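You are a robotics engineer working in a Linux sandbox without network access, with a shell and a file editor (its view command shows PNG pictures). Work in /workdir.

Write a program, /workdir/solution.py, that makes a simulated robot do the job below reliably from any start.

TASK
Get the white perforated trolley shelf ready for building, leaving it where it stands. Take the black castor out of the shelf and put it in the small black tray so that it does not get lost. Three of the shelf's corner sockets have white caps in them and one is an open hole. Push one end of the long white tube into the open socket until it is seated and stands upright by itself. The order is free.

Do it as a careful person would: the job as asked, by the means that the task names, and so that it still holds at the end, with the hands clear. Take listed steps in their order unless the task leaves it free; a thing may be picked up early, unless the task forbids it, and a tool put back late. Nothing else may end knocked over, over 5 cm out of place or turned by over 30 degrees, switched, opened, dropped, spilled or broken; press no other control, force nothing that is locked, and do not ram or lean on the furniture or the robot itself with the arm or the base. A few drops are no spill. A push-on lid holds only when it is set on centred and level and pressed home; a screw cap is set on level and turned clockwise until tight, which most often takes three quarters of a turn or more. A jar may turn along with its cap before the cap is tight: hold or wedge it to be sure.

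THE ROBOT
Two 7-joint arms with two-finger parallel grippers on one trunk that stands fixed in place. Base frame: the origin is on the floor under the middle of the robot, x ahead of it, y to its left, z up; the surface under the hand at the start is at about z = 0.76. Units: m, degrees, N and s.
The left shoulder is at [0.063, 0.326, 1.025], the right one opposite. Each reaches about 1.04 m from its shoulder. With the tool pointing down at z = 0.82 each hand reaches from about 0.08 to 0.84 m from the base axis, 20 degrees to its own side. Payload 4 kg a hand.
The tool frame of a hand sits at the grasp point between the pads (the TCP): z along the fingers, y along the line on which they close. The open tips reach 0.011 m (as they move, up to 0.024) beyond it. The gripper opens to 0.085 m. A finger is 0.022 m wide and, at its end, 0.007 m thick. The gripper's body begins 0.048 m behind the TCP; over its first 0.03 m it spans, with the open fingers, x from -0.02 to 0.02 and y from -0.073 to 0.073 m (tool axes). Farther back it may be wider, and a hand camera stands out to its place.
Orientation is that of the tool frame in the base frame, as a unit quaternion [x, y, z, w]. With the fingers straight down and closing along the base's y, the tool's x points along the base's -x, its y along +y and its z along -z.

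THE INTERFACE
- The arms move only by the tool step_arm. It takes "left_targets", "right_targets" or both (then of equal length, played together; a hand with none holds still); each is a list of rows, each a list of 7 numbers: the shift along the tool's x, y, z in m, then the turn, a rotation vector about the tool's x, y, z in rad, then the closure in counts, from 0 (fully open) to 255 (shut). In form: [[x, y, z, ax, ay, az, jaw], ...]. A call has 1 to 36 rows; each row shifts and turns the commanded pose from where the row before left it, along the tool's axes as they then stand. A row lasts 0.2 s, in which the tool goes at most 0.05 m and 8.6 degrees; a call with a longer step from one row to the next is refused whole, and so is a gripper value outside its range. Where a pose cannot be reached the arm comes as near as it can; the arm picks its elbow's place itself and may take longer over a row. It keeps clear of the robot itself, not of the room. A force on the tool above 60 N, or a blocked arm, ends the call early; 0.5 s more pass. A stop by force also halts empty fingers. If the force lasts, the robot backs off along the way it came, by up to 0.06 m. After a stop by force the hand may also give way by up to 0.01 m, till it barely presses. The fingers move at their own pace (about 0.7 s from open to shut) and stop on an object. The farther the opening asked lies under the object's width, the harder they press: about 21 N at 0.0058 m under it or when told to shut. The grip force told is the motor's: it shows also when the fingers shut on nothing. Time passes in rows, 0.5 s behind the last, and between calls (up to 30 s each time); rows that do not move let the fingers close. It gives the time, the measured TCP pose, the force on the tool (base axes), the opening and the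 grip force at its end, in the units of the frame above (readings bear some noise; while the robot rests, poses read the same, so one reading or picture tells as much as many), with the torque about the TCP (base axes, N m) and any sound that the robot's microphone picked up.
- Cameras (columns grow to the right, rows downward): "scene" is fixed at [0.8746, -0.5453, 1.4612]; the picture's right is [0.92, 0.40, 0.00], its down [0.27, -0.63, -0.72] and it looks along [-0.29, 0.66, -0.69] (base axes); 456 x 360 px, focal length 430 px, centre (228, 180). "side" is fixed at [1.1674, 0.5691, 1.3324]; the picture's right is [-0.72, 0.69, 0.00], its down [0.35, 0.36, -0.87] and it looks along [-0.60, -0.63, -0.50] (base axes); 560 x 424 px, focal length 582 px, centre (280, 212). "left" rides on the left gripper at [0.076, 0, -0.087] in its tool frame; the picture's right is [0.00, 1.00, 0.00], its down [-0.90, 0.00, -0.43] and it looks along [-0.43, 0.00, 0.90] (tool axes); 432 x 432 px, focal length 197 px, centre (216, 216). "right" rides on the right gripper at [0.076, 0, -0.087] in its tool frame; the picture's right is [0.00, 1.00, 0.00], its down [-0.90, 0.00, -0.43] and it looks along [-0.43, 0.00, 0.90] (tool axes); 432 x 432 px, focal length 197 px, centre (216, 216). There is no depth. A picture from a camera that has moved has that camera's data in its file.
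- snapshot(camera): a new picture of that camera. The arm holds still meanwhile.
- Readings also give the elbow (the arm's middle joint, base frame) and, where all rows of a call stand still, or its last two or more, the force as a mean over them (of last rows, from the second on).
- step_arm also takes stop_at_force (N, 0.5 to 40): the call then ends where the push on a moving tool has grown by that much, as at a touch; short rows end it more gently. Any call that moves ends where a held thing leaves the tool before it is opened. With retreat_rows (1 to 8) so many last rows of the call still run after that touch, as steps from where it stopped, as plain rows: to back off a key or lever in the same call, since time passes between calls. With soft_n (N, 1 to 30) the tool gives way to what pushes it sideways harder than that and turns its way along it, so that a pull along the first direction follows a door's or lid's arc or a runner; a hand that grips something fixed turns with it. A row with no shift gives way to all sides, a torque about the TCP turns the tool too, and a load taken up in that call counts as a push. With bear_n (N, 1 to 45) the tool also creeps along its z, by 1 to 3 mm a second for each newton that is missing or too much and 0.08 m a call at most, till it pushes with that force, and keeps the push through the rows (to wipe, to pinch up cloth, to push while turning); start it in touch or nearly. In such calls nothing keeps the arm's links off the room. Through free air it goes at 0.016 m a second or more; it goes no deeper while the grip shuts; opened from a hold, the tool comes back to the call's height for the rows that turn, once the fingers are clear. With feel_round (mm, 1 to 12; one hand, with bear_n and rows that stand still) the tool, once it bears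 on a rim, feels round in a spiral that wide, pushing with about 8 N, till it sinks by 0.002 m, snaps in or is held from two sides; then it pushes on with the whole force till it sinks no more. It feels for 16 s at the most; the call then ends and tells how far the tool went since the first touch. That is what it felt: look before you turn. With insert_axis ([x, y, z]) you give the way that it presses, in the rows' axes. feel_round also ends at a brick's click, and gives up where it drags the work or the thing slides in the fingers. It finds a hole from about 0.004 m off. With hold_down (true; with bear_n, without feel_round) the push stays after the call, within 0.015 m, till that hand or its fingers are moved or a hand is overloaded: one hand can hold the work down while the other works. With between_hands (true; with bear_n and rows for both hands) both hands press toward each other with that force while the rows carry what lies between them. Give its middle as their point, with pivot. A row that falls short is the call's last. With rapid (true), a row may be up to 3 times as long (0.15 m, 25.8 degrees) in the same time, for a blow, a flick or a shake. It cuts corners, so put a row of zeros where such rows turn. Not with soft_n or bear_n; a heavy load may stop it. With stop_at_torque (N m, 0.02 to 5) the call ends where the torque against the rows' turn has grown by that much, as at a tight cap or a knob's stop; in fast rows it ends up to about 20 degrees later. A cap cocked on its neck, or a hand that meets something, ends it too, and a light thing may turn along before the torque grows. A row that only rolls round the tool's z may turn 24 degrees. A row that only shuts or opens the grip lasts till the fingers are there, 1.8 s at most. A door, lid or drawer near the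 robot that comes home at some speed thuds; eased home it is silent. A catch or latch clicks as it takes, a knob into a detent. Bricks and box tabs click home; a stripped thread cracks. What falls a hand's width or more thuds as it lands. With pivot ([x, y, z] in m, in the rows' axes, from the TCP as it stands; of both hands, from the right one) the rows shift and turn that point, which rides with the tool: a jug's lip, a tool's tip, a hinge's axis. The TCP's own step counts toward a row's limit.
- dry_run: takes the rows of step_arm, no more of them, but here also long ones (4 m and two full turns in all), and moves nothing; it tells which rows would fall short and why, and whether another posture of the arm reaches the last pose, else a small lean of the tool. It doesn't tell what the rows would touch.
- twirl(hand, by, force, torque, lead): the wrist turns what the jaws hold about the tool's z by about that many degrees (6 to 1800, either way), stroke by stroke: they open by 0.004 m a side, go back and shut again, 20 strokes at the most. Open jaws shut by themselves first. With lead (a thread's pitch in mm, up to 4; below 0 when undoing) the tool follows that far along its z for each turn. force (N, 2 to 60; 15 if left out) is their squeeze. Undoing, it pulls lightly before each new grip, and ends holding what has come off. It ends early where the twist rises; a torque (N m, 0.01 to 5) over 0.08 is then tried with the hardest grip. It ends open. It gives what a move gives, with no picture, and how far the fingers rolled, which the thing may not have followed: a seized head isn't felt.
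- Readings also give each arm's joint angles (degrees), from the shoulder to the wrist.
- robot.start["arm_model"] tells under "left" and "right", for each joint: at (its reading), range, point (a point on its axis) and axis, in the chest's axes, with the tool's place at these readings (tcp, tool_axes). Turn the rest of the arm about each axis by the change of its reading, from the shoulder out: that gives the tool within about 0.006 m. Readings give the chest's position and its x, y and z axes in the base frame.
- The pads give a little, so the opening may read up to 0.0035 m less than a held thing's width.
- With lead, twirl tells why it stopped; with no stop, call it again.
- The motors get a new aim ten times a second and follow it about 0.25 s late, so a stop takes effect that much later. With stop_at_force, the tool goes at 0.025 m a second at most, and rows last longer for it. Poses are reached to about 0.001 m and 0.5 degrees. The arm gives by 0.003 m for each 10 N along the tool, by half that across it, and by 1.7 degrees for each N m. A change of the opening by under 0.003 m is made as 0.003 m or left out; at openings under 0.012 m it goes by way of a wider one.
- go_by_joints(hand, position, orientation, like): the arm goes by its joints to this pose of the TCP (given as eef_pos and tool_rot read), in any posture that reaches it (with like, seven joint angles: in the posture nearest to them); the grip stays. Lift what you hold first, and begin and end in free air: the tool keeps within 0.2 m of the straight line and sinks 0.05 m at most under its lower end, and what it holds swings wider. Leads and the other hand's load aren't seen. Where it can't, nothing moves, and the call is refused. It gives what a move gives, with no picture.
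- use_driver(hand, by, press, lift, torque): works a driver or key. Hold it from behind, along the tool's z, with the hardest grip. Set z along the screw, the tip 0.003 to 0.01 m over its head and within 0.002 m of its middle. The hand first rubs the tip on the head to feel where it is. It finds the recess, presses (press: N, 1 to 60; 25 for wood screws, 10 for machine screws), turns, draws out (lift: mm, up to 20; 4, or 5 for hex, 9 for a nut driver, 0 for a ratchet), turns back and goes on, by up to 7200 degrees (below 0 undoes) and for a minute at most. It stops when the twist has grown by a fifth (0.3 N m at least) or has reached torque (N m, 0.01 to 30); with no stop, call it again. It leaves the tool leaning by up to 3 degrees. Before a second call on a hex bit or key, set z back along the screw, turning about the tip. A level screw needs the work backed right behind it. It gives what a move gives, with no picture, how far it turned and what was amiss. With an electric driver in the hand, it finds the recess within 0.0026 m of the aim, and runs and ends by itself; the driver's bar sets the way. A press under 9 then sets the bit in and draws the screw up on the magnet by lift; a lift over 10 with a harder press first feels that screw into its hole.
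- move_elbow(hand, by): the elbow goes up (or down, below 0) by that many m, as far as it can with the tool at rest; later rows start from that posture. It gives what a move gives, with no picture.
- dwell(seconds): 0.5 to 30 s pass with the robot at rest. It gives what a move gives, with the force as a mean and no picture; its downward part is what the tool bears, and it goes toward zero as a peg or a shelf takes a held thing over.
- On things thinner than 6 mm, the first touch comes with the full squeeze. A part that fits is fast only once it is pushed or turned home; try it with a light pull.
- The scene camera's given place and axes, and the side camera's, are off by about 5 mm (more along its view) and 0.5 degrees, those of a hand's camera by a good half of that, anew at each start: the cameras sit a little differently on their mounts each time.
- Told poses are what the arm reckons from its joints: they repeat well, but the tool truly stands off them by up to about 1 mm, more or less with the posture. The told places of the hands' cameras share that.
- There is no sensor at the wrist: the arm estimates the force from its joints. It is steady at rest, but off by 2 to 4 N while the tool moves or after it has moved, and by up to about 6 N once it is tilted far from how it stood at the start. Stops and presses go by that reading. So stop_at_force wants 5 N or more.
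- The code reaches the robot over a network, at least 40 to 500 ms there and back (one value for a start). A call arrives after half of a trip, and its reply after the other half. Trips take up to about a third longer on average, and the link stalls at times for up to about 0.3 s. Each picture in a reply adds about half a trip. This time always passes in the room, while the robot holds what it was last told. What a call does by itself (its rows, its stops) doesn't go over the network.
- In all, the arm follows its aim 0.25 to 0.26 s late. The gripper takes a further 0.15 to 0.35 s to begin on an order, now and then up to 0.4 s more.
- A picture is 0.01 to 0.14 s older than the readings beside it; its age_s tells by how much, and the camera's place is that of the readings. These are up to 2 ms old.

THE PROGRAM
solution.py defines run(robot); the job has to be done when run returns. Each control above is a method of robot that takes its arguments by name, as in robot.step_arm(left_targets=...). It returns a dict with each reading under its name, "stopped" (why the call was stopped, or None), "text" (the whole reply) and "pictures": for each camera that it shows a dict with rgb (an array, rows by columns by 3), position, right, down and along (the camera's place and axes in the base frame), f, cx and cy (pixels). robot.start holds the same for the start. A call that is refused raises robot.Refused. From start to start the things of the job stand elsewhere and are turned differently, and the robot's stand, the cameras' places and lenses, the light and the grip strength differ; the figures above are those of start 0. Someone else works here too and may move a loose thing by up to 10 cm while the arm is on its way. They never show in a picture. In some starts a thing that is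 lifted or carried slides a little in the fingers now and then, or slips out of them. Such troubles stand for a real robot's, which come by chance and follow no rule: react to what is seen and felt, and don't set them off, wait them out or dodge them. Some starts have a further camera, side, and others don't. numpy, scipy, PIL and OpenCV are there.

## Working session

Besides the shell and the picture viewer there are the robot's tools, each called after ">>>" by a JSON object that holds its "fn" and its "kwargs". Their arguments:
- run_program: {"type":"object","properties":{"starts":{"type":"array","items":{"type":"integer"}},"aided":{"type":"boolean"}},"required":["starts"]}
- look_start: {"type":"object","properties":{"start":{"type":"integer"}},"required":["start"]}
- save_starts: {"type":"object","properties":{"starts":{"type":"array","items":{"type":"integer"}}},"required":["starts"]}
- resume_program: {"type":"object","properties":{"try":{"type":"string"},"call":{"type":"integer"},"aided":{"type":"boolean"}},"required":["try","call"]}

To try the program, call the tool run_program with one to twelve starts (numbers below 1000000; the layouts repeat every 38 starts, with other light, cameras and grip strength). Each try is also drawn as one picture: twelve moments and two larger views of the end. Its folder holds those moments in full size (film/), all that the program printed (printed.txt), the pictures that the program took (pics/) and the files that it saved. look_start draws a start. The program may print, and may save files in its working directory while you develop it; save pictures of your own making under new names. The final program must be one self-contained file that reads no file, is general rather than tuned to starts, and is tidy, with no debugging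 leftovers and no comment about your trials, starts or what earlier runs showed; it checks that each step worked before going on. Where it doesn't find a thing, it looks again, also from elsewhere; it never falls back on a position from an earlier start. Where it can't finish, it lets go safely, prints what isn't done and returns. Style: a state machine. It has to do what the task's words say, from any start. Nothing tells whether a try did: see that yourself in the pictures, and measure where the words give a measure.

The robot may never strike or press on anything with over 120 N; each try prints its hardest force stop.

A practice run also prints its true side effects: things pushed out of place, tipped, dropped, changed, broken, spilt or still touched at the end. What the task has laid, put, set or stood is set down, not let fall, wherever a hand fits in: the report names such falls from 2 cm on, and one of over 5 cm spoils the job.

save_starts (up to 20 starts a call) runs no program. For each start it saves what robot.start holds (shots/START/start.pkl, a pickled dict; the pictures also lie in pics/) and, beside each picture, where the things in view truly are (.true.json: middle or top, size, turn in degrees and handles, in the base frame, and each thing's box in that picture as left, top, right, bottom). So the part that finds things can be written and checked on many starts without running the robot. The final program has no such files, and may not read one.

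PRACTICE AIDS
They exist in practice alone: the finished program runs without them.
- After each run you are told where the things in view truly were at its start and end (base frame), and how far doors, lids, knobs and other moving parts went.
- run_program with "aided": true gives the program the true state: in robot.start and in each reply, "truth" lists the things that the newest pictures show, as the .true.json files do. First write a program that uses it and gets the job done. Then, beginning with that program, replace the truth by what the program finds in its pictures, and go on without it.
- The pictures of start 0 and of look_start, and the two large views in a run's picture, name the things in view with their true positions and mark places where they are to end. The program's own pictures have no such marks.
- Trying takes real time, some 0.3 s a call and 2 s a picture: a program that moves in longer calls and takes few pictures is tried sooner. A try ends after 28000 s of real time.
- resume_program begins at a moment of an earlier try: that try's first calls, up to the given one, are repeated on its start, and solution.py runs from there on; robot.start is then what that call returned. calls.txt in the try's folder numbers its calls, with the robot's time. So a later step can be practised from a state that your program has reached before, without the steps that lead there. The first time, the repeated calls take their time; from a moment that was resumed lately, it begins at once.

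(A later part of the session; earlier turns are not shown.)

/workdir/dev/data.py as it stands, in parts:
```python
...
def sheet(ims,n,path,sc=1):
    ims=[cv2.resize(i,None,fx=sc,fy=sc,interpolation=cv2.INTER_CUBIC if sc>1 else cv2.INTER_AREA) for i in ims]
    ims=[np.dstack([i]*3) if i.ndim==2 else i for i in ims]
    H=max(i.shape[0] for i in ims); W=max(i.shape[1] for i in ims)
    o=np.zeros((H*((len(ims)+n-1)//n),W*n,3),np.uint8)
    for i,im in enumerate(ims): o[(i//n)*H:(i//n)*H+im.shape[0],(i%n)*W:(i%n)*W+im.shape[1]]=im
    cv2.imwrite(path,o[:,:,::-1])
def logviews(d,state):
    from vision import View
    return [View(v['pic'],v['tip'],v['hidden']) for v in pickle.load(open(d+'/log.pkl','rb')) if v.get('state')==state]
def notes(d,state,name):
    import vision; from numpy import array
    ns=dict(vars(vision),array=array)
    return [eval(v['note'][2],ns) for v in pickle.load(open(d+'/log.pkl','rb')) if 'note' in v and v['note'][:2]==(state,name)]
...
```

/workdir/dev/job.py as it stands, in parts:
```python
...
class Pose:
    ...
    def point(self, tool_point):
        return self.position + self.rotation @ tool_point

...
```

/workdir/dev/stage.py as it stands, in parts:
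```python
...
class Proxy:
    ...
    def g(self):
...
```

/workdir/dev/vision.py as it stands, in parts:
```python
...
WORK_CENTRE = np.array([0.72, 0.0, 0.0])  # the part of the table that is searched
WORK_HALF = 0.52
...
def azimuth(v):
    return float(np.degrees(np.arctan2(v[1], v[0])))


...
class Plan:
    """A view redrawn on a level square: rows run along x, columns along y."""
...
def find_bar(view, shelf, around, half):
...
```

View /workdir/dev/g.png

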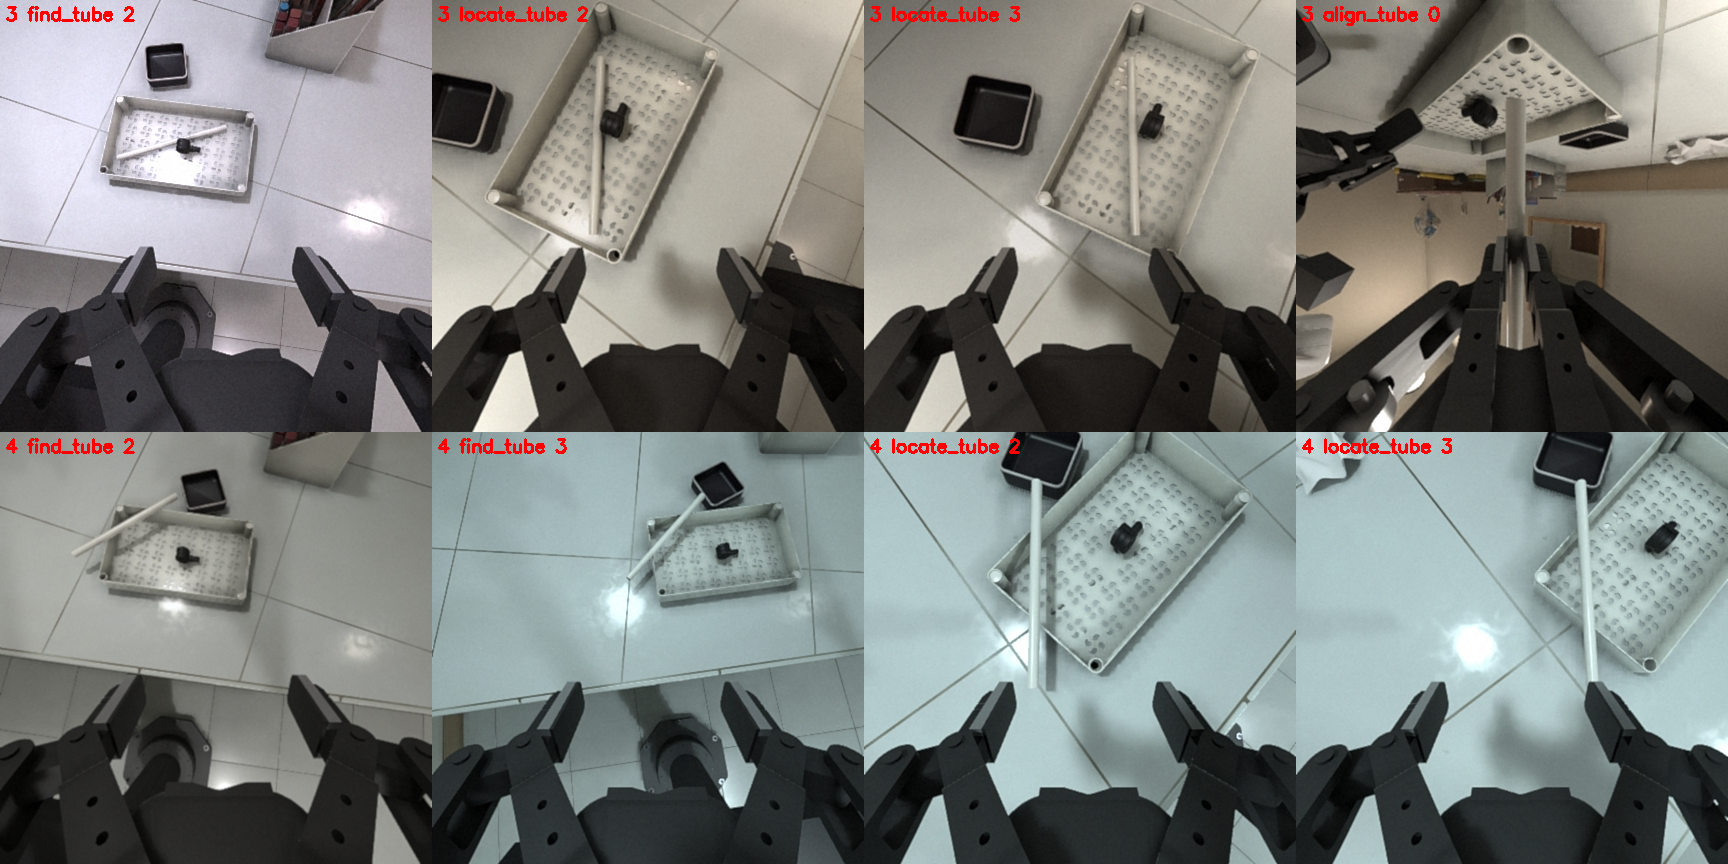

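```bash
cd /workdir; cat > /tmp/z.py <<'EOF'
import sys,time; sys.path.insert(0,'dev')
from data import *; from vision import *
d='runs/015_start4'; V=logviews(d,'find_tube'); sh=notes(d,'find_tube','find_shelf')[0]; ims=[]
for i,v in enumerate(V[2:12]):
    b=find_bar(v,sh,WORK_CENTRE,WORK_HALF); print(i+2,np.round(b.point,3),round(azimuth(b.axis)),round(b.score,2))
    if b.point[0]<0.5 and len(ims)<4:
        p=Plan(v,b.point,b.point[2],0.3,0.0015); im=np.clip(np.nan_to_num(p.tone-3.5)*130,0,255).astype(np.uint8); ims.append(im[100:300])
sheet(ims,2,'dev/g.png',2)
EOF
python /tmp/z.py; sed -n '/^take_tube t=184/,/^recover/p' runs/015_start4/detail.txt | cut -c1-130; grep -B4 'locate_tube Line(point=array(\[ *0.4' runs/015_start4/detail.txt | cut -c1-140
```

```text
2 [0.471 0.049 0.766] 92 0.47
3 [0.788 0.028 0.766] 132 0.52
4 [ 0.836 -0.035  0.766] 112 0.44
5 [0.774 0.024 0.766] 132 0.52
6 [ 0.965 -0.39   0.766] 172 0.41
7 [ 0.801 -0.011  0.766] 131 0.56
8 [ 0.469 -0.207  0.766] 92 0.58
9 [0.462 0.363 0.766] 92 0.59
10 [ 0.469 -0.203  0.766] 92 0.56
11 [0.462 0.365 0.766] 92 0.61
take_tube t=184.9 {'arm': 'left', 'tube': Line(point=array([0.4703, 0.4052, 0.766 ]), axis=array([-0.002,  1.   ,  0.   ]), score=
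       l [0.3952 0.2103 0.9025] F[ 1.2  0.4 -0.2] w0.0364 g0.0  
       l [0.4703 0.432  0.8203] F[ 0.5 -0.6 -1.2] w0.0364 g0.0  
       l [0.4704 0.4324 0.7936] F[-0.4  0.3 -0.4] w0.0364 g0.0  
       l [0.471  0.4328 0.7849] F[ 0.2 -0.2 -0.7] w0.0364 g0.2 stopped in row 14 (left hand): the force on the tool changed by as 
       l [0.471  0.4329 0.7862] F[ 0.4  0.7 -0.9] w0.0367 g0.0  
       l [0.4699 0.433  0.7861] F[-0.9 -0.3  0.8] w0.0 g15.7  
recover t=200.3 
     trace_tube Line(point=array([0.4719, 0.3916, 0.7654]), axis=array([-0.0025,  1.    , -0.0058]), score=0.7917877435684204)
     trace_tube Line(point=array([0.468 , 0.4092, 0.7667]), axis=array([-0.0009,  1.    , -0.0074]), score=0.6668069958686829)
     find_tube_end None
     find_tube_end None
     locate_tube Line(point=array([0.4703, 0.4052, 0.766 ]), axis=array([-0.002,  1.   ,  0.   ]), score=0.0)
--
     trace_tube Line(point=array([ 0.4679, -0.1815,  0.7654]), axis=array([-0.005 ,  1.    , -0.0053]), score=0.7134541869163513)
     trace_tube Line(point=array([ 0.4665, -0.2055,  0.7668]), axis=array([-0.0028,  1.    ,  0.0071]), score=0.5991933941841125)
     find_tube_end None
     find_tube_end None
     locate_tube Line(point=array([ 0.4675, -0.192 ,  0.766 ]), axis=array([-0.0023,  1.    ,  0.    ]), score=0.0)
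```

View /workdir/dev/g.png

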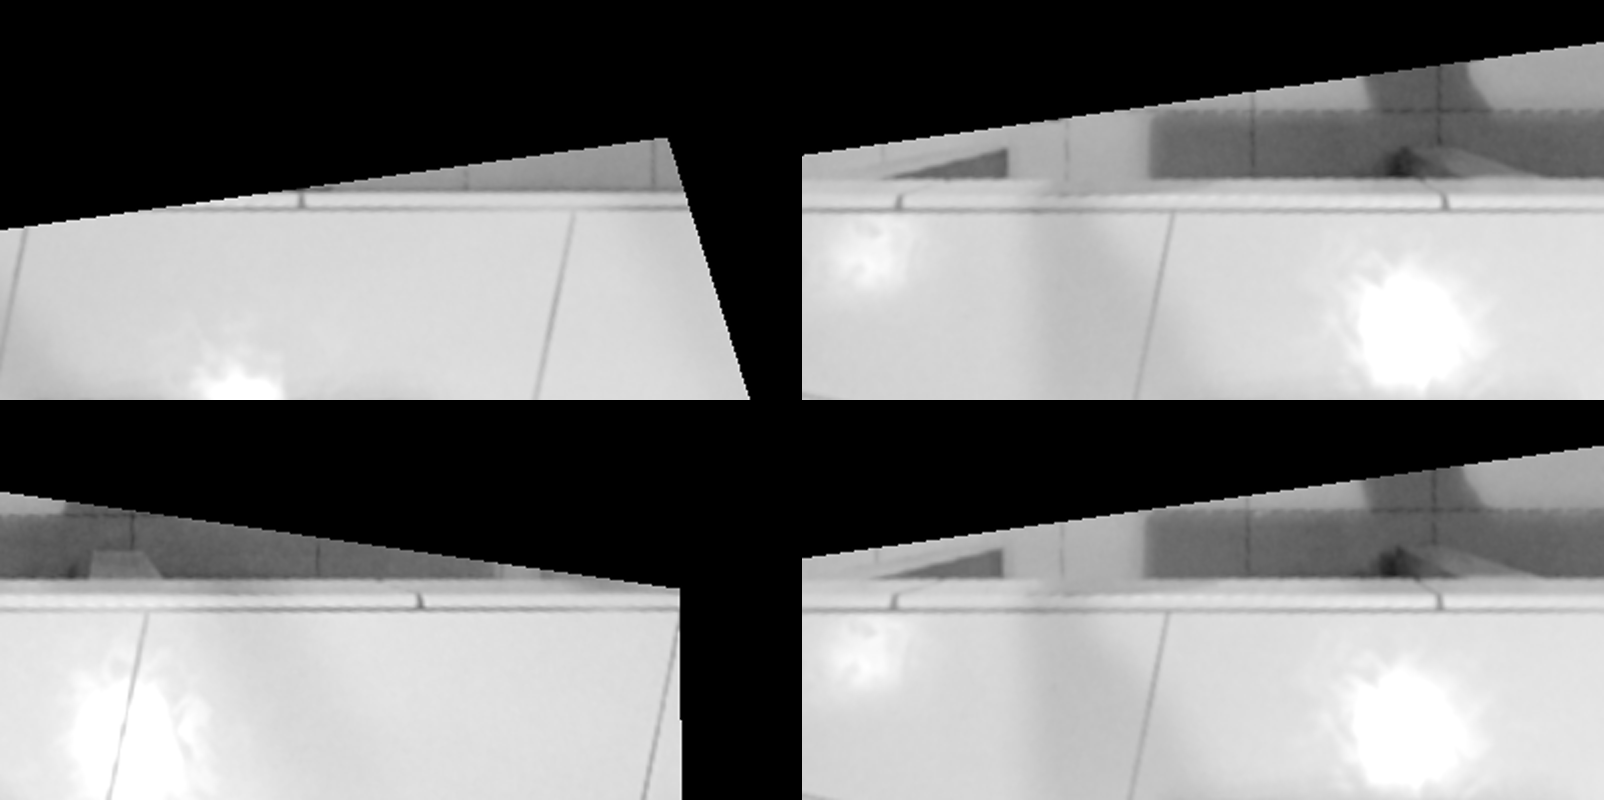

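```bash
cd /workdir && wc -l dev/vision.py dev/job.py && cat dev/job.py
```

```text
  534 dev/vision.py
  718 dev/job.py
 1252 total


# ----------------------------------------------------------------------------
# Moving
# ----------------------------------------------------------------------------
CAMERA = np.array([0.076, 0.0, -0.087])      # places in a hand's tool frame
WHEEL_GRIP = np.array([-0.003, 0.0, 0.014])
TUBE_GRIP = np.array([-0.002, 0.0, 0.0205])
CAMERA_DIP = 25.5                            # how far the camera looks in toward the fingers
FULLY_OPEN = 0.0852
FINGER_THICKNESS = ((-0.04, -0.015, 0.023), (0.030, 0.010, 0.007))    # places along z, and thickness there
ELBOW_UP = [0, 20, -20, 100, 10, 40, -30]    # a posture with room to move every way


class Trouble(Exception):
    """A step did not work; the message tells what was seen or felt."""


@dataclass
class Pose:
    position: np.ndarray
    rotation: np.ndarray

    @classmethod
    def aimed(cls, yaw, pitch, tool_point, place):
        """Fingers along a heading and pitched down from it, with a point of the tool at a place."""
        ahead, dip = heading(yaw), np.radians(pitch)
        z = ahead * np.cos(dip) - UP * np.sin(dip)
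        x = ahead * np.sin(dip) + UP * np.cos(dip)
        rotation = np.column_stack([x, np.cross(z, x), z])
        return cls(place - rotation @ tool_point, rotation)

    @classmethod
    def watching(cls, target, yaw, pitch, height, lead=18.0):
        """The camera at a height over a target, which shows by lead degrees above the picture's middle."""
        back = height / np.tan(np.radians(pitch + CAMERA_DIP - lead))
        return cls.aimed(yaw, pitch, CAMERA, target + height * UP - back * heading(yaw))

    def __add__(self, shift):
        return Pose(self.position + shift, self.rotation)

    def point(self, tool_point):
        return self.position + self.rotation @ tool_point

    def turned(self, start, end, pivot):
        """Turned about a pivot so that the direction start becomes end."""
        turn = Rotation.from_rotvec(np.cross(start, end) / np.sinc(angle(start, end) / 180)).as_matrix()
        return Pose(pivot + turn @ (self.position - pivot), turn @ self.rotation)


class Arm:
    MOST_ROWS = 36

    def __init__(self, robot, side):
        self.robot = robot
        self.side = side
        self.outward = 1 if side == "left" else -1
        self.shoulder = np.array([0.063, 0.326 * self.outward, 1.025])
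        self.jaw = 0
        self.held = None    # the width of what it holds
        self.read(robot.start)

    def read(self, reply):
        self.pose = Pose(np.array(reply[self.side + "_eef_pos"], float),
                         Rotation.from_quat(reply[self.side + "_tool_rot"]).as_matrix())
        self.force = np.array(reply[self.side + "_wrist_force"], float)
        self.width = reply[self.side + "_grip_width"]
        if self.held and self.width < 0.5 * self.held:
            self.held = None
            raise Trouble(f"the {self.side} hand has lost what it held")

    def rows(self, path, step=np.inf, turn=np.inf):
        """Rows that lead from the present pose through the poses of a path."""
        rows = []
        for start, end in zip([self.pose, *path], path):
            shift = end.position - start.position
            spin = Rotation.from_matrix(start.rotation.T @ end.rotation).as_rotvec()
            count = int(np.ceil(max(1, np.linalg.norm(shift) / step, np.degrees(np.linalg.norm(spin)) / turn)))
            for i in range(count):
                axes = start.rotation @ Rotation.from_rotvec(spin * i / count).as_matrix()
                rows.append([*(axes.T @ shift / count).tolist(), *(spin / count).tolist(), self.jaw])
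        return rows

    def reaches(self, *path):
        try:
            reply = self.robot.dry_run(**{self.side + "_targets": self.rows(path)})
        except self.robot.Refused:
            return False
        return "fall short" not in reply["text"]

    def play(self, rows, **options):
        """Play rows, then rest; gives the reason if they were stopped."""
        rows = rows + [[0, 0, 0, 0, 0, 0, self.jaw]] * 2
        for first in range(0, len(rows), self.MOST_ROWS):
            reply = self.robot.step_arm(**{self.side + "_targets": rows[first:first + self.MOST_ROWS]}, **options)
            self.read(reply)
            if reply["stopped"]:
                return reply["stopped"]
        return None

    def move(self, *path, step=0.03):
        """Follow a path through free air."""
        stopped = self.play(self.rows(path, step, 6.0))
        if stopped or np.linalg.norm(self.pose.position - path[-1].position) > 0.015:
            raise Trouble(f"the {self.side} hand did not get to its place: {stopped}")

    def feel(self, *path, step=0.001, force=6):
        """Follow a path slowly; tells whether it ended early at a touch."""
        return bool(self.play(self.rows(path, step, 6.0), stop_at_force=force))

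    def jump(self, pose):
        """Go to a pose high over the table by the joints; tells whether it got there."""
        try:
            self.read(self.robot.go_by_joints(
                hand=self.side, position=pose.position.tolist(), like=ELBOW_UP,
                orientation=Rotation.from_matrix(pose.rotation).as_quat().tolist()))
        except self.robot.Refused:
            if self.reaches(pose):
                self.move(pose)
        return np.linalg.norm(self.pose.position - pose.position) < 0.02

    def open(self, width):
        self.held = None
        self.jaw = int(np.clip(round((1 - width / FULLY_OPEN) * 255), 0, 255))
        self.play([])

    def grip(self, thinnest, thickest):
        self.jaw = 255
        self.play([])
        if not thinnest < self.width < thickest:
            raise Trouble(f"the {self.side} fingers shut to {self.width:.4f} m")
        self.held = self.width

    def look(self, hidden=()):
        reach = 0.024 - 0.013 * (self.width / FULLY_OPEN) ** 2
        picture = self.robot.snapshot(camera=self.side)["pictures"][self.side]
        return View(picture, self.pose.point(np.array([0.013, 0.0, reach])), hidden)

    def bulk(self):
        """Balls that enclose the hand."""
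        return [(self.pose.point(-back * UP), 0.075) for back in (0.02, 0.09, 0.16, 0.23)]

    def bearing(self, place):
        return azimuth(place - self.shoulder)

    def lookout(self, x, y):
        return Pose.aimed(-8 * self.outward, 56, CAMERA, np.array([x, y, TABLE_Z + 0.41]))

    def step_aside(self):
        self.jump(self.lookout(0.42, 0.36 * self.outward))


class Survey:
    """Looks over the table with the free hands, from one place after another."""

    STATIONS = [(0.475, {"left": 0.12, "right": -0.18}),
                (0.60, {"left": 0.16, "right": -0.24}),
                (0.52, {"left": 0.32, "right": -0.36}),
                (0.38, {"left": 0.14, "right": -0.16})]

    def __init__(self, arms, first=0):
        self.arms = arms
        self.stations = itertools.islice(itertools.cycle(self.STATIONS), first, first + len(self.STATIONS))
        self.seen = []

    def find(self, name, finder, *arguments):
        for index in itertools.count():
            if index == len(self.seen):
                station = next(self.stations, None)
                if station is None:
                    raise Trouble(f"the {name} is not to be seen")
                self.seen.append(self.look_from(*station))
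            found = finder(self.seen[index], *arguments) if self.seen[index] else None
            if found is not None:
                return found

    def look_from(self, x, ys):
        hidden = [ball for arm in self.arms if arm.held for ball in arm.bulk()]
        arrived = [arm for arm in self.arms if not arm.held and arm.jump(arm.lookout(x, ys[arm.side]))]
        return [arm.look(hidden) for arm in arrived]


# ----------------------------------------------------------------------------
# Plans
# ----------------------------------------------------------------------------
@dataclass
class Hold:
    """A way to put the fingers on the castor."""

    turn: float          # their heading, from that of the stem
    opening: float
    along: float = 0.0   # how far along the stem they grip, if not on the wheel
    back: float = 0.0    # shift of the grip toward the hand
    rise: float = 0.0    # and upward


BY_WHEEL = [Hold(turn, 0.044) for turn in (180, 0)]
BY_STEM = [Hold(turn, 0.030, along=0.035) for turn in (180, 0)]
BY_TREAD = [Hold(turn, 0.048, back=0.009, rise=0.008) for turn in (90, -90)]


@dataclass
class CastorPlan:
    """The castor goes to the tray; from an awkward place it goes to the shelf's middle first."""

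    arm: Arm
    pitch: float
    hold: Hold
    to_tray: bool

    CARRY_Z = TABLE_Z + 0.10

    def watch_castor(self, castor):
        return Pose.watching(castor.wheel, castor.stem + self.hold.turn, self.pitch, 0.19, lead=12)

    def grasp(self, castor):
        hold, yaw = self.hold, castor.stem + self.hold.turn
        point = at_height(castor.on_stem(hold.along), castor.wheel[2]) if hold.along else castor.wheel
        return Pose.aimed(yaw, self.pitch, WHEEL_GRIP, point - hold.back * heading(yaw) + hold.rise * UP)

    def clearance(self, castor, boxes):
        """How far the open fingers, and the space between them, keep from the walls of boxes."""
        grasp = self.grasp(castor)
        points = np.array([
            grasp.point((x, y * (self.hold.opening / 2 + np.interp(z, *FINGER_THICKNESS)), z))
            for x in (-0.011, 0.011) for y in span(1, 0.5) for z in np.linspace(-0.04, 0.023, 16)])
        return min((np.sign(box.outside(castor.wheel)) * box.outside(points[points[:, 2] < box.TOP + 0.003]))
                   .min(initial=1.0) for box in boxes)

    def watch_tray(self, tray):
        return Pose.watching(tray.centre, self.arm.bearing(tray.centre), self.pitch, 0.22)

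    def lay_down(self, place):
        """From over a place: the stem's tip is set down, and the wheel swung down beside it.

        Held by the wheel's faces, the castor hangs stem down and ends turned over. Held
        otherwise it stays level, and the stem leads the way in the other direction.
        """
        yaw = self.arm.bearing(place)
        hangs = self.hold in BY_WHEEL and self.arm.width < WHEEL_WIDTH + 0.005
        fold = heading(yaw + self.hold.turn) * (1 if hangs else -1)
        return [Pose.aimed(yaw, self.pitch, WHEEL_GRIP, at_height(place, z) + along * fold)
                for along, z in ((-0.021, self.CARRY_Z), (-0.021, WHEEL_Z + 0.038), (-0.021, WHEEL_Z + 0.028),
                                 (0.004, WHEEL_Z + 0.017), (0.012, WHEEL_Z + 0.003))]

    def works(self, castor, tray, shelf):
        if abs(wrap(castor.stem + self.hold.turn - self.arm.bearing(castor.wheel))) > (100 if self.to_tray else 150):
            return False
        grasp = self.grasp(castor)
        onward = [self.watch_tray(tray), *self.lay_down(tray.centre)] if self.to_tray else self.lay_down(shelf.centre)
        return self.arm.reaches(self.watch_castor(castor), grasp + 0.05 * UP, grasp, grasp + 0.08 * UP, *onward)


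@dataclass
class TubePlan:
    """The tube is taken from above and turned end down, with the hand's camera under the hand."""

    arm: Arm
    tube: Line         # as it lies; its axis points to the end that goes into the socket
    approach: float    # heading of the fingers at the socket
    radius: float      # how far from the shoulder the tube is turned

    REACH = 0.09       # from the grip to that end
    PITCH = 70.0
    STAGE_Z = RIM_Z + 0.04 + REACH

    def grip_point(self):
        return self.tube.at(TUBE_LENGTH / 2 - self.REACH)

    def watch_tube(self):
        yaw = azimuth(self.tube.axis)
        pose = Pose.watching(self.tube.point, yaw, 58, 0.25, lead=22)
        return [pose + side * heading(yaw + 90) for side in (-0.07, 0.07)]

    def grasp(self):
        slope = 90 - angle(self.tube.axis, UP)
        return Pose.aimed(azimuth(self.tube.axis), self.PITCH - slope, TUBE_GRIP, self.grip_point())

    def turning(self):
        """From over the place where the tube lay until it hangs upright."""
        yaw, outward = azimuth(self.tube.axis), self.arm.outward
        start = at_height(self.grip_point(), max(RIM_Z + 0.05, self.grip_point()[2] + 0.04))
        place = start - max(apart(start, self.arm.shoulder) - self.radius, 0) * heading(self.arm.bearing(start))
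        spin = outward * ((outward * (self.approach + 180 - yaw) + 60) % 360 - 60)
        return [Pose.aimed(yaw, self.PITCH, TUBE_GRIP, start)] + [
            Pose.aimed(yaw + share * spin, self.PITCH + share * 90, TUBE_GRIP,
                       place + np.sin(share * np.pi / 2) * (self.STAGE_Z - place[2]) * UP)
            for share in np.linspace(0, 1, 9)]

    def stage(self, socket):
        return Pose.aimed(self.approach + 180, self.PITCH + 90, TUBE_GRIP, at_height(socket, self.STAGE_Z))

    def works(self, socket):
        grasp, stage = self.grasp(), self.stage(socket)
        return self.arm.reaches(*self.watch_tube(), grasp + 0.06 * UP, grasp, *self.turning(),
                                stage, stage + -0.075 * UP)


# ----------------------------------------------------------------------------
# The job
# ----------------------------------------------------------------------------
class State(enum.Enum):
    """Each state is carried out by the method of Job that bears its name."""

    CHOOSE = enum.auto()
    FIND_CASTOR = enum.auto()
    LOCATE_CASTOR = enum.auto()
    TAKE_CASTOR = enum.auto()
    CARRY_CASTOR = enum.auto()
    LAY_CASTOR = enum.auto()
    CHECK_TRAY = enum.auto()
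    FIND_TUBE = enum.auto()
    LOCATE_TUBE = enum.auto()
    TAKE_TUBE = enum.auto()
    TURN_TUBE = enum.auto()
    FIND_SOCKET = enum.auto()
    BRING_TUBE = enum.auto()
    ALIGN_TUBE = enum.auto()
    ENTER_SOCKET = enum.auto()
    SEAT_TUBE = enum.auto()
    CHECK_TUBE = enum.auto()
    RECOVER = enum.auto()
    DONE = enum.auto()


class Job:
    PICKS = 8       # how often a thing is looked for and picked up
    REPEATS = 6     # how often one step may come round during one pick
    HOVER = 0.019   # of the tube's end over the socket, for the last look
    PROBES = 0.0015 * np.array([(0, 0, 0), (0, 0, 0), (1, 0, 0), (-1, 0, 0), (0, 1, 0), (0, -1, 0)])

    def __init__(self, robot):
        self.robot = robot
        self.arms = [Arm(robot, "right"), Arm(robot, "left")]
        self.visits = collections.Counter()
        self.picks = collections.Counter()
        self.castor_stowed = False
        self.tube_standing = False
        self.seated = False
        self.shelf = self.tray = self.castor = None
        self.plan = None
        self.hanging = None     # the held tube's axis in the tool frame, toward its lower end
        self.reach = None       # from the grip to that end
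        self.rim_touch = None   # height of the TCP at which that end is level with the rim

    def run(self):
        state = State.CHOOSE
        while state is not State.DONE:
< truncated lines 353-403 >
...st of walls."""
        arms = self.nearest_first(self.tray.centre)
        plans = [CastorPlan(arm, pitch, hold, True) for pitch in (55, 45, 35) for arm in arms for hold in BY_WHEEL]
        plans += [CastorPlan(arm, pitch, hold, False) for holds in (BY_WHEEL, BY_STEM, BY_TREAD)
                  for pitch in (75, 60) for arm in self.nearest_first(self.castor.wheel) for hold in holds]
        for plan in sorted(plans, key=lambda plan: -min(self.clearance(plan), 0.006)):
            if self.clearance(plan) > 0.0 and plan.works(self.castor, self.tray, self.shelf):
                return plan
        raise Trouble("the fingers cannot get at the castor")

    def clearance(self, plan):
        return plan.clearance(self.castor, (self.shelf, self.tray))

    def locate_castor(self):
        plan, arm, expected = self.plan, self.plan.arm, self.castor
        self.other(arm).step_aside()
        arm.move(plan.watch_castor(expected))
        view = arm.look()
        castor = find_castor([view], self.tray, expected.wheel, 0.04, 0.45)
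        if castor is None or apart(castor.wheel, expected.wheel) > 0.025:
            raise Trouble("the castor does not lie where it did")
        if self.shelf.outside(castor.wheel) > 0:
            castor.wheel = view.slide_to(castor.wheel, WHEEL_Z - SHELF_FLOOR)
        self.castor = castor
        if abs(wrap(castor.stem - expected.stem)) < 30 and self.clearance(plan) > 0.0:
            return State.TAKE_CASTOR
        print("The grip on the castor is planned anew.")
        arm.move(arm.pose + 0.10 * UP)
        self.plan = self.plan_castor()
        return State.LOCATE_CASTOR

    def take_castor(self):
        plan, arm = self.plan, self.plan.arm
        grasp = plan.grasp(self.castor)
        arm.open(plan.hold.opening)
        arm.move(grasp + 0.045 * UP)
        arm.feel(grasp, step=0.004, force=8)
        if arm.pose.position[2] > grasp.position[2] + 0.006:
            raise Trouble("the fingers met something above the castor")
        arm.grip(0.016 if plan.to_tray else 0.007, plan.hold.opening - 0.005)
        arm.move(grasp + (plan.CARRY_Z - WHEEL_Z) * UP, step=0.015)
        if plan.to_tray:
            return State.CARRY_CASTOR
        print("The castor is laid in the shelf's middle, to be taken anew.")
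        self.put_castor_back()
        self.withdraw(arm)
        return State.CHOOSE

    def carry_castor(self):
        plan, arm = self.plan, self.plan.arm
        arm.move(plan.watch_tray(self.tray), step=0.025)
        tray = find_tray([arm.look()])
        if tray is None:
            print("The tray is not where it was.")
            self.tray = self.survey("castor").find("tray", find_tray)
            self.other(arm).step_aside()
            return State.CARRY_CASTOR
        moved = apart(tray.centre, self.tray.centre) > 0.03
        self.tray = tray
        return State.CARRY_CASTOR if moved else State.LAY_CASTOR

    def lay_castor(self):
        arm = self.plan.arm
        laying = self.plan.lay_down(self.tray.centre)
        lying = self.lower_castor(laying)
        if not lying or not tray_is_there(arm.look(), self.tray):
            print("The castor did not come to lie in the tray.")
            arm.move(arm.pose + (laying[0].position[2] - arm.pose.position[2]) * UP, step=0.015)
            return State.CARRY_CASTOR
        self.let_go_of_castor()
        return State.CHECK_TRAY

    def lower_castor(self, laying):
        """Tells whether the wheel came down to the height at which it lies."""
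        arm = self.plan.arm
        arm.move(*laying[:2], step=0.02)
        if not arm.feel(*laying[2:], step=0.003, force=8):
            arm.feel(laying[-1] + -0.010 * UP, force=5)
        return arm.pose.position[2] < laying[-1].position[2] + 0.009

    def let_go_of_castor(self):
        arm = self.plan.arm
        arm.open(arm.width + 0.016)
        arm.move(arm.pose + 0.06 * UP, step=0.015)

    def check_tray(self):
        arm = self.plan.arm
        arm.move(self.plan.watch_tray(self.tray))
        view = arm.look()
        tray = find_tray([view])
        self.castor_stowed = tray is not None and tray_is_filled(view, tray)
        if not self.castor_stowed:
            raise Trouble("the castor does not show in the tray")
        arm.move(arm.pose + 0.10 * UP)
        return State.CHOOSE

    # The tube ---------------------------------------------------------------

    def find_tube(self):
        survey = self.survey("tube")
        self.shelf = survey.find("shelf with an open socket", find_shelf)
        self.plan_tube(survey.find("tube", find_tube, self.shelf))
        self.other(self.plan.arm).step_aside()
        return State.LOCATE_TUBE

    def plan_tube(self, tube):
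        socket = self.shelf.socket
        for arm in self.nearest_first(socket):
            handy = heading(arm.bearing(tube.point) + 45 * arm.outward)
            axes = sorted((tube.axis, -tube.axis), key=lambda axis: -axis @ handy)
            for axis, swing, radius in itertools.product(axes, (20, 40, 0), (0.62, 0.52)):
                plan = TubePlan(arm, Line(tube.point, axis), arm.bearing(socket) - swing * arm.outward, radius)
                if plan.works(socket):
                    self.plan = plan
                    return
        raise Trouble("no hand can take the tube to the socket")

    def locate_tube(self):
        plan, arm = self.plan, self.plan.arm
        views = []
        for pose in plan.watch_tube():
            arm.move(pose)
            views.append(arm.look())
        tube = locate_tube(views, self.shelf, plan.tube)
        if tube is None or apart(tube.point, plan.tube.point) > 0.05:
            raise Trouble("the tube does not lie where it did")
        plan.tube = tube
        return State.TAKE_TUBE

    def take_tube(self):
        plan, arm = self.plan, self.plan.arm
        grasp = plan.grasp()
        arm.open(0.036)
        arm.move(grasp + 0.06 * UP, grasp + 0.035 * UP, step=0.02)
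        if arm.feel(grasp + 0.008 * UP, step=0.004, force=8) or arm.feel(grasp + -0.008 * UP):
            if arm.pose.position[2] > grasp.position[2] + 0.006:
                raise Trouble("the fingers met something above the tube")
            arm.move(arm.pose + 0.001 * UP)
        arm.grip(0.008, 0.016)

        self.hanging = arm.pose.rotation.T @ plan.tube.axis
        view = arm.look()
        line = trace_tube(view, self.held_tube(), (0.025, 0.05), (0.006, 0.008))
        self.reach = find_tube_end(view, line, plan.REACH - 0.04, plan.REACH + 0.045)
        if self.reach is not None and abs(self.reach - plan.REACH) < 0.015:
            return State.TURN_TUBE
        arm.open(0.036)
        if self.reach is None:
            raise Trouble("the tube's end does not show in front of the fingers")
        print("The tube is taken anew, at the right distance from its end.")
        plan.tube.point = plan.tube.at(self.reach - plan.REACH)
        arm.move(arm.pose + 0.04 * UP, step=0.015)
        return State.TAKE_TUBE

    def held_tube(self):
        """The held tube from the grip toward its lower end, as far as it is known."""
        pose = self.plan.arm.pose
        return Line(pose.point(TUBE_GRIP), pose.rotation @ self.hanging)

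    def turn_tube(self):
        self.plan.arm.move(*self.plan.turning(), step=0.02)
        return State.BRING_TUBE

    def find_socket(self):
        arm = self.plan.arm
        self.withdraw(self.other(arm))
        arm.move(self.plan.turning()[-1], step=0.02)
        self.shelf = self.survey("tube").find("shelf with an open socket", find_shelf)
        self.other(arm).step_aside()
        return State.BRING_TUBE

    def bring_tube(self):
        plan, arm, socket = self.plan, self.plan.arm, self.shelf.socket
        stage = plan.stage(socket) + (self.reach - plan.REACH) * UP
        if not arm.reaches(stage):
            raise Trouble("the socket is out of reach")
        arm.move(stage, step=0.02)
        watcher = self.other(arm)
        for between in (90, 100, 110, 120, 75, 130, 60):
            pose = Pose.watching(socket, plan.approach + between * arm.outward, 30, 0.14, lead=8.5)
            if watcher.reaches(pose + 0.10 * UP, pose):
                watcher.move(pose + 0.10 * UP, pose)
                return State.ALIGN_TUBE
        raise Trouble("the other hand finds no place from which to watch the socket")

    def align_tube(self):
        """Bring the tube upright over the socket, as both cameras see it."""
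        arm = self.plan.arm
        guesses, radius = [self.shelf.socket] * 2, 0.02
        for _ in range(8):
            views = [arm.look(), self.other(arm).look()]
            holes = [find_hole(view, guess, radius) for view, guess in zip(views, guesses)]
            if any(hole is None for hole in holes):
                print("The socket is not where it was.")
                return State.FIND_SOCKET
            guesses, radius = holes, 0.008
            held = self.held_tube()
            lines = [trace_tube(view, held, (0.025, self.reach - 0.01), (0.008, 0.018)) for view in views]
            if min(line.score for line in lines) < 0.45:
                raise Trouble("the tube does not show under the fingers")

            normals = np.array([sight_normal(view, line) for view, line in zip(views, lines)])
            misses = [normal @ (hole - view.origin) for normal, hole, view in zip(normals, holes, views)]
            shift = np.append(np.linalg.solve(normals[:, :2], misses), 0.0)
            axis = unit(np.cross(*normals))
            axis *= -np.sign(axis[2])
            self.hanging = arm.pose.rotation.T @ axis
            drop = self.measure_drop(views[0], lines[0], holes[0] - shift)
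            gap = drop - self.reach

            tilted = angle(axis, -UP) > 1.2
            if not tilted and np.linalg.norm(shift) < 0.0007 and gap < self.HOVER + 0.004:
                self.rim_touch = arm.pose + shift + -gap * UP
                return State.ENTER_SOCKET
            pose = arm.pose.turned(axis, -UP, held.point + drop * axis) if tilted else arm.pose
            arm.move(pose + shift, pose + shift + (self.HOVER - gap) * UP, step=0.006)
        raise Trouble("the tube does not come to hang over the socket")

    def measure_drop(self, view, line, level):
        """How far the rim lies along the tube from the grip; measures the tube's reach anew."""
        ray = level - view.origin
        drop = np.linalg.lstsq(np.column_stack([line.axis, -ray]), view.origin - line.point, rcond=None)[0][0]
        end = find_tube_end(view, line, self.reach - 0.015, min(self.reach + 0.025, drop - 0.008))
        self.reach = end or self.reach
        return drop

    def enter_socket(self):
        arm, start = self.plan.arm, self.plan.arm.pose
        target = self.rim_touch + self.PROBES[self.visits[State.ENTER_SOCKET] - 1]
        arm.move(target + 0.008 * UP, step=0.004)
        if arm.feel(target + -0.010 * UP) and self.depth() < 0.005:
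            print("The tube met the socket's rim.")
            arm.move(start, step=0.004)
            return State.ALIGN_TUBE
        return State.SEAT_TUBE

    def depth(self):
        return self.rim_touch.position[2] - self.plan.arm.pose.position[2]

    def seat_tube(self):
        """Push until the tube bears hard on the socket's bottom, or slides in the fingers."""
        arm = self.plan.arm
        arm.play([])
        resting, entered = arm.force[2], self.depth()
        asked = push = 0.0
        while push < 26 and self.depth() < SOCKET_DEPTH + 0.010 and asked < 0.045:
            arm.play(arm.rows([arm.pose + -0.004 * UP], 0.001))
            asked += 0.004
            push = max(push, arm.force[2] - resting)
        arm.play(arm.rows([arm.pose + (asked - self.depth() + entered) * UP], 0.003))
        if push < 6:
            print("Nothing bore the tube's end.")
            arm.move(self.rim_touch + self.HOVER * UP, step=0.004)
            return State.ALIGN_TUBE
        self.seated = push > 14
        return State.CHECK_TUBE

    def check_tube(self):
        """Let go, and see from both sides whether the tube stands upright by itself."""
        arm, gripped, tube = self.plan.arm, self.plan.arm.pose, self.held_tube()
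        foot = tube.at((tube.point[2] - RIM_Z) / -tube.axis[2])
        arm.open(0.05)
        arm.move(gripped + (0.02 * UP - 0.05 * heading(self.plan.approach)), step=0.01)
        lines = [trace_tube(hand.look(), Line(foot, UP), (0.008, 0.075), (0.010, 0.014)) for hand in self.arms]
        if np.mean([line.score for line in lines]) < 0.5:
            raise Trouble("the tube has not stayed in the socket")
        self.tube_standing = self.seated and all(angle(line.axis, UP) < 4 for line in lines if line.score > 0.5)
        if not self.tube_standing and self.visits[State.CHECK_TUBE] < 3:
            print("The tube is not seated upright yet.")
            arm.move(gripped + 0.006 * UP, step=0.01)
            arm.grip(0.008, 0.016)
            self.rim_touch = arm.pose + (SOCKET_DEPTH - 0.004) * UP
            return State.SEAT_TUBE
        for hand in self.arms:
            self.withdraw(hand)
        return State.DONE

    # Getting out of trouble -------------------------------------------------

    def withdraw(self, arm):
        """Take an empty hand up and back the way that its fingers point."""
        back = -0.08 * arm.pose.rotation[:, 2] * (1, 1, 0)
        rise = max(TABLE_Z + 0.24 - arm.pose.position[2], 0.0) * UP
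        for path in ((arm.pose + (back + 0.4 * rise), arm.pose + (back + rise)), (arm.pose + rise,)):
            if arm.reaches(*path):
                arm.move(*path)
                return

    def recover(self):
        """Set down what a hand still holds, and take the hands up."""
        for arm in sorted(self.arms, key=lambda hand: bool(hand.held)):
            if arm.held and isinstance(self.plan, CastorPlan):
                self.put_castor_back()
            elif arm.held:
                self.put_tube_back()
            elif arm.pose.position[2] < RIM_Z + 0.05:
                arm.open(max(arm.width + 0.006, 0.036))
                arm.move(arm.pose + 0.06 * UP, step=0.015)
            self.withdraw(arm)
        return State.CHOOSE

    def put_castor_back(self):
        arm = self.plan.arm
        laying = self.plan.lay_down(self.shelf.centre)
        arm.move(arm.pose + max(laying[0].position[2] - arm.pose.position[2], 0.0) * UP)
        self.lower_castor(laying)
        self.let_go_of_castor()

    def put_tube_back(self):
        arm, turning = self.plan.arm, self.plan.turning()
        reached = int(np.argmax([np.trace(pose.rotation.T @ arm.pose.rotation) for pose in turning]))
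        arm.move(arm.pose + max(turning[reached].position[2] - arm.pose.position[2], 0.0) * UP,
                 *turning[reached::-1], step=0.02)
        arm.feel(self.plan.grasp() + -0.004 * UP, step=0.003)
        arm.open(0.036)
        arm.move(arm.pose + 0.06 * UP, step=0.015)


def run(robot):
    Job(robot).run()
```

```bash
cd /workdir && sed -n 348,408p dev/job.py
```

```text
        while state is not State.DONE:
            self.visits[state] += 1
            try:
                if self.visits[state] > self.REPEATS:
                    raise Trouble("it has been tried too often")
                state = getattr(self, state.name.lower())()
            except (Trouble, self.robot.Refused) as trouble:
                print(f"{state.name}: {trouble}")
                state = State.DONE if self.visits[State.RECOVER] > 2 else State.RECOVER
        print("The castor is in the tray." if self.castor_stowed else "NOT DONE: the castor is not in the tray.")
        print("The tube stands in the socket." if self.tube_standing else "NOT DONE: the tube is not in the socket.")

    def other(self, arm):
        return self.arms[arm is self.arms[0]]

    def nearest_first(self, place):
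        return sorted(self.arms, key=lambda arm: apart(arm.shoulder, place))

    def choose(self):
        self.visits.clear()
        if not self.castor_stowed and self.picks["castor"] < self.PICKS:
            self.picks["castor"] += 1
            return State.FIND_CASTOR
        if self.picks["tube"] < self.PICKS:
            self.picks["tube"] += 1
            return State.FIND_TUBE
        return State.DONE

    def survey(self, thing):
        """A fresh survey; after two failed picks it begins at another station."""
        for arm in self.arms:
            if not arm.held and arm.jaw:
                arm.open(FULLY_OPEN)
        return Survey(self.arms, first=max(self.picks[thing] - 2, 0))

    # The castor -------------------------------------------------------------

    def find_castor(self):
        survey = self.survey("castor")
        self.shelf = survey.find("shelf", find_shelf)
        self.tray = survey.find("tray", find_tray)
        try:
            self.castor = survey.find("castor", search_castor, self.shelf, self.tray)
        except Trouble as trouble:
            print(trouble)
            self.plan = CastorPlan(self.nearest_first(self.tray.centre)[0], 45, BY_WHEEL[0], True)
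            return State.CHECK_TRAY
        self.plan = self.plan_castor()
        return State.LOCATE_CASTOR

    def plan_castor(self):
        """The handiest plan among those that keep the fingers clearest of walls."""
        arms = self.nearest_first(self.tray.centre)
        plans = [CastorPlan(arm, pitch, hold, True) for pitch in (55, 45, 35) for arm in arms for hold in BY_WHEEL]
        plans += [CastorPlan(arm, pitch, hold, False) for holds in (BY_WHEEL, BY_STEM, BY_TREAD)
                  for pitch in (75, 60) for arm in self.nearest_first(self.castor.wheel) for hold in holds]
        for plan in sorted(plans, key=lambda plan: -min(self.clearance(plan), 0.006)):
            if self.clearance(plan) > 0.0 and plan.works(self.castor, self.tray, self.shelf):
                return plan
        raise Trouble("the fingers cannot get at the castor")
```

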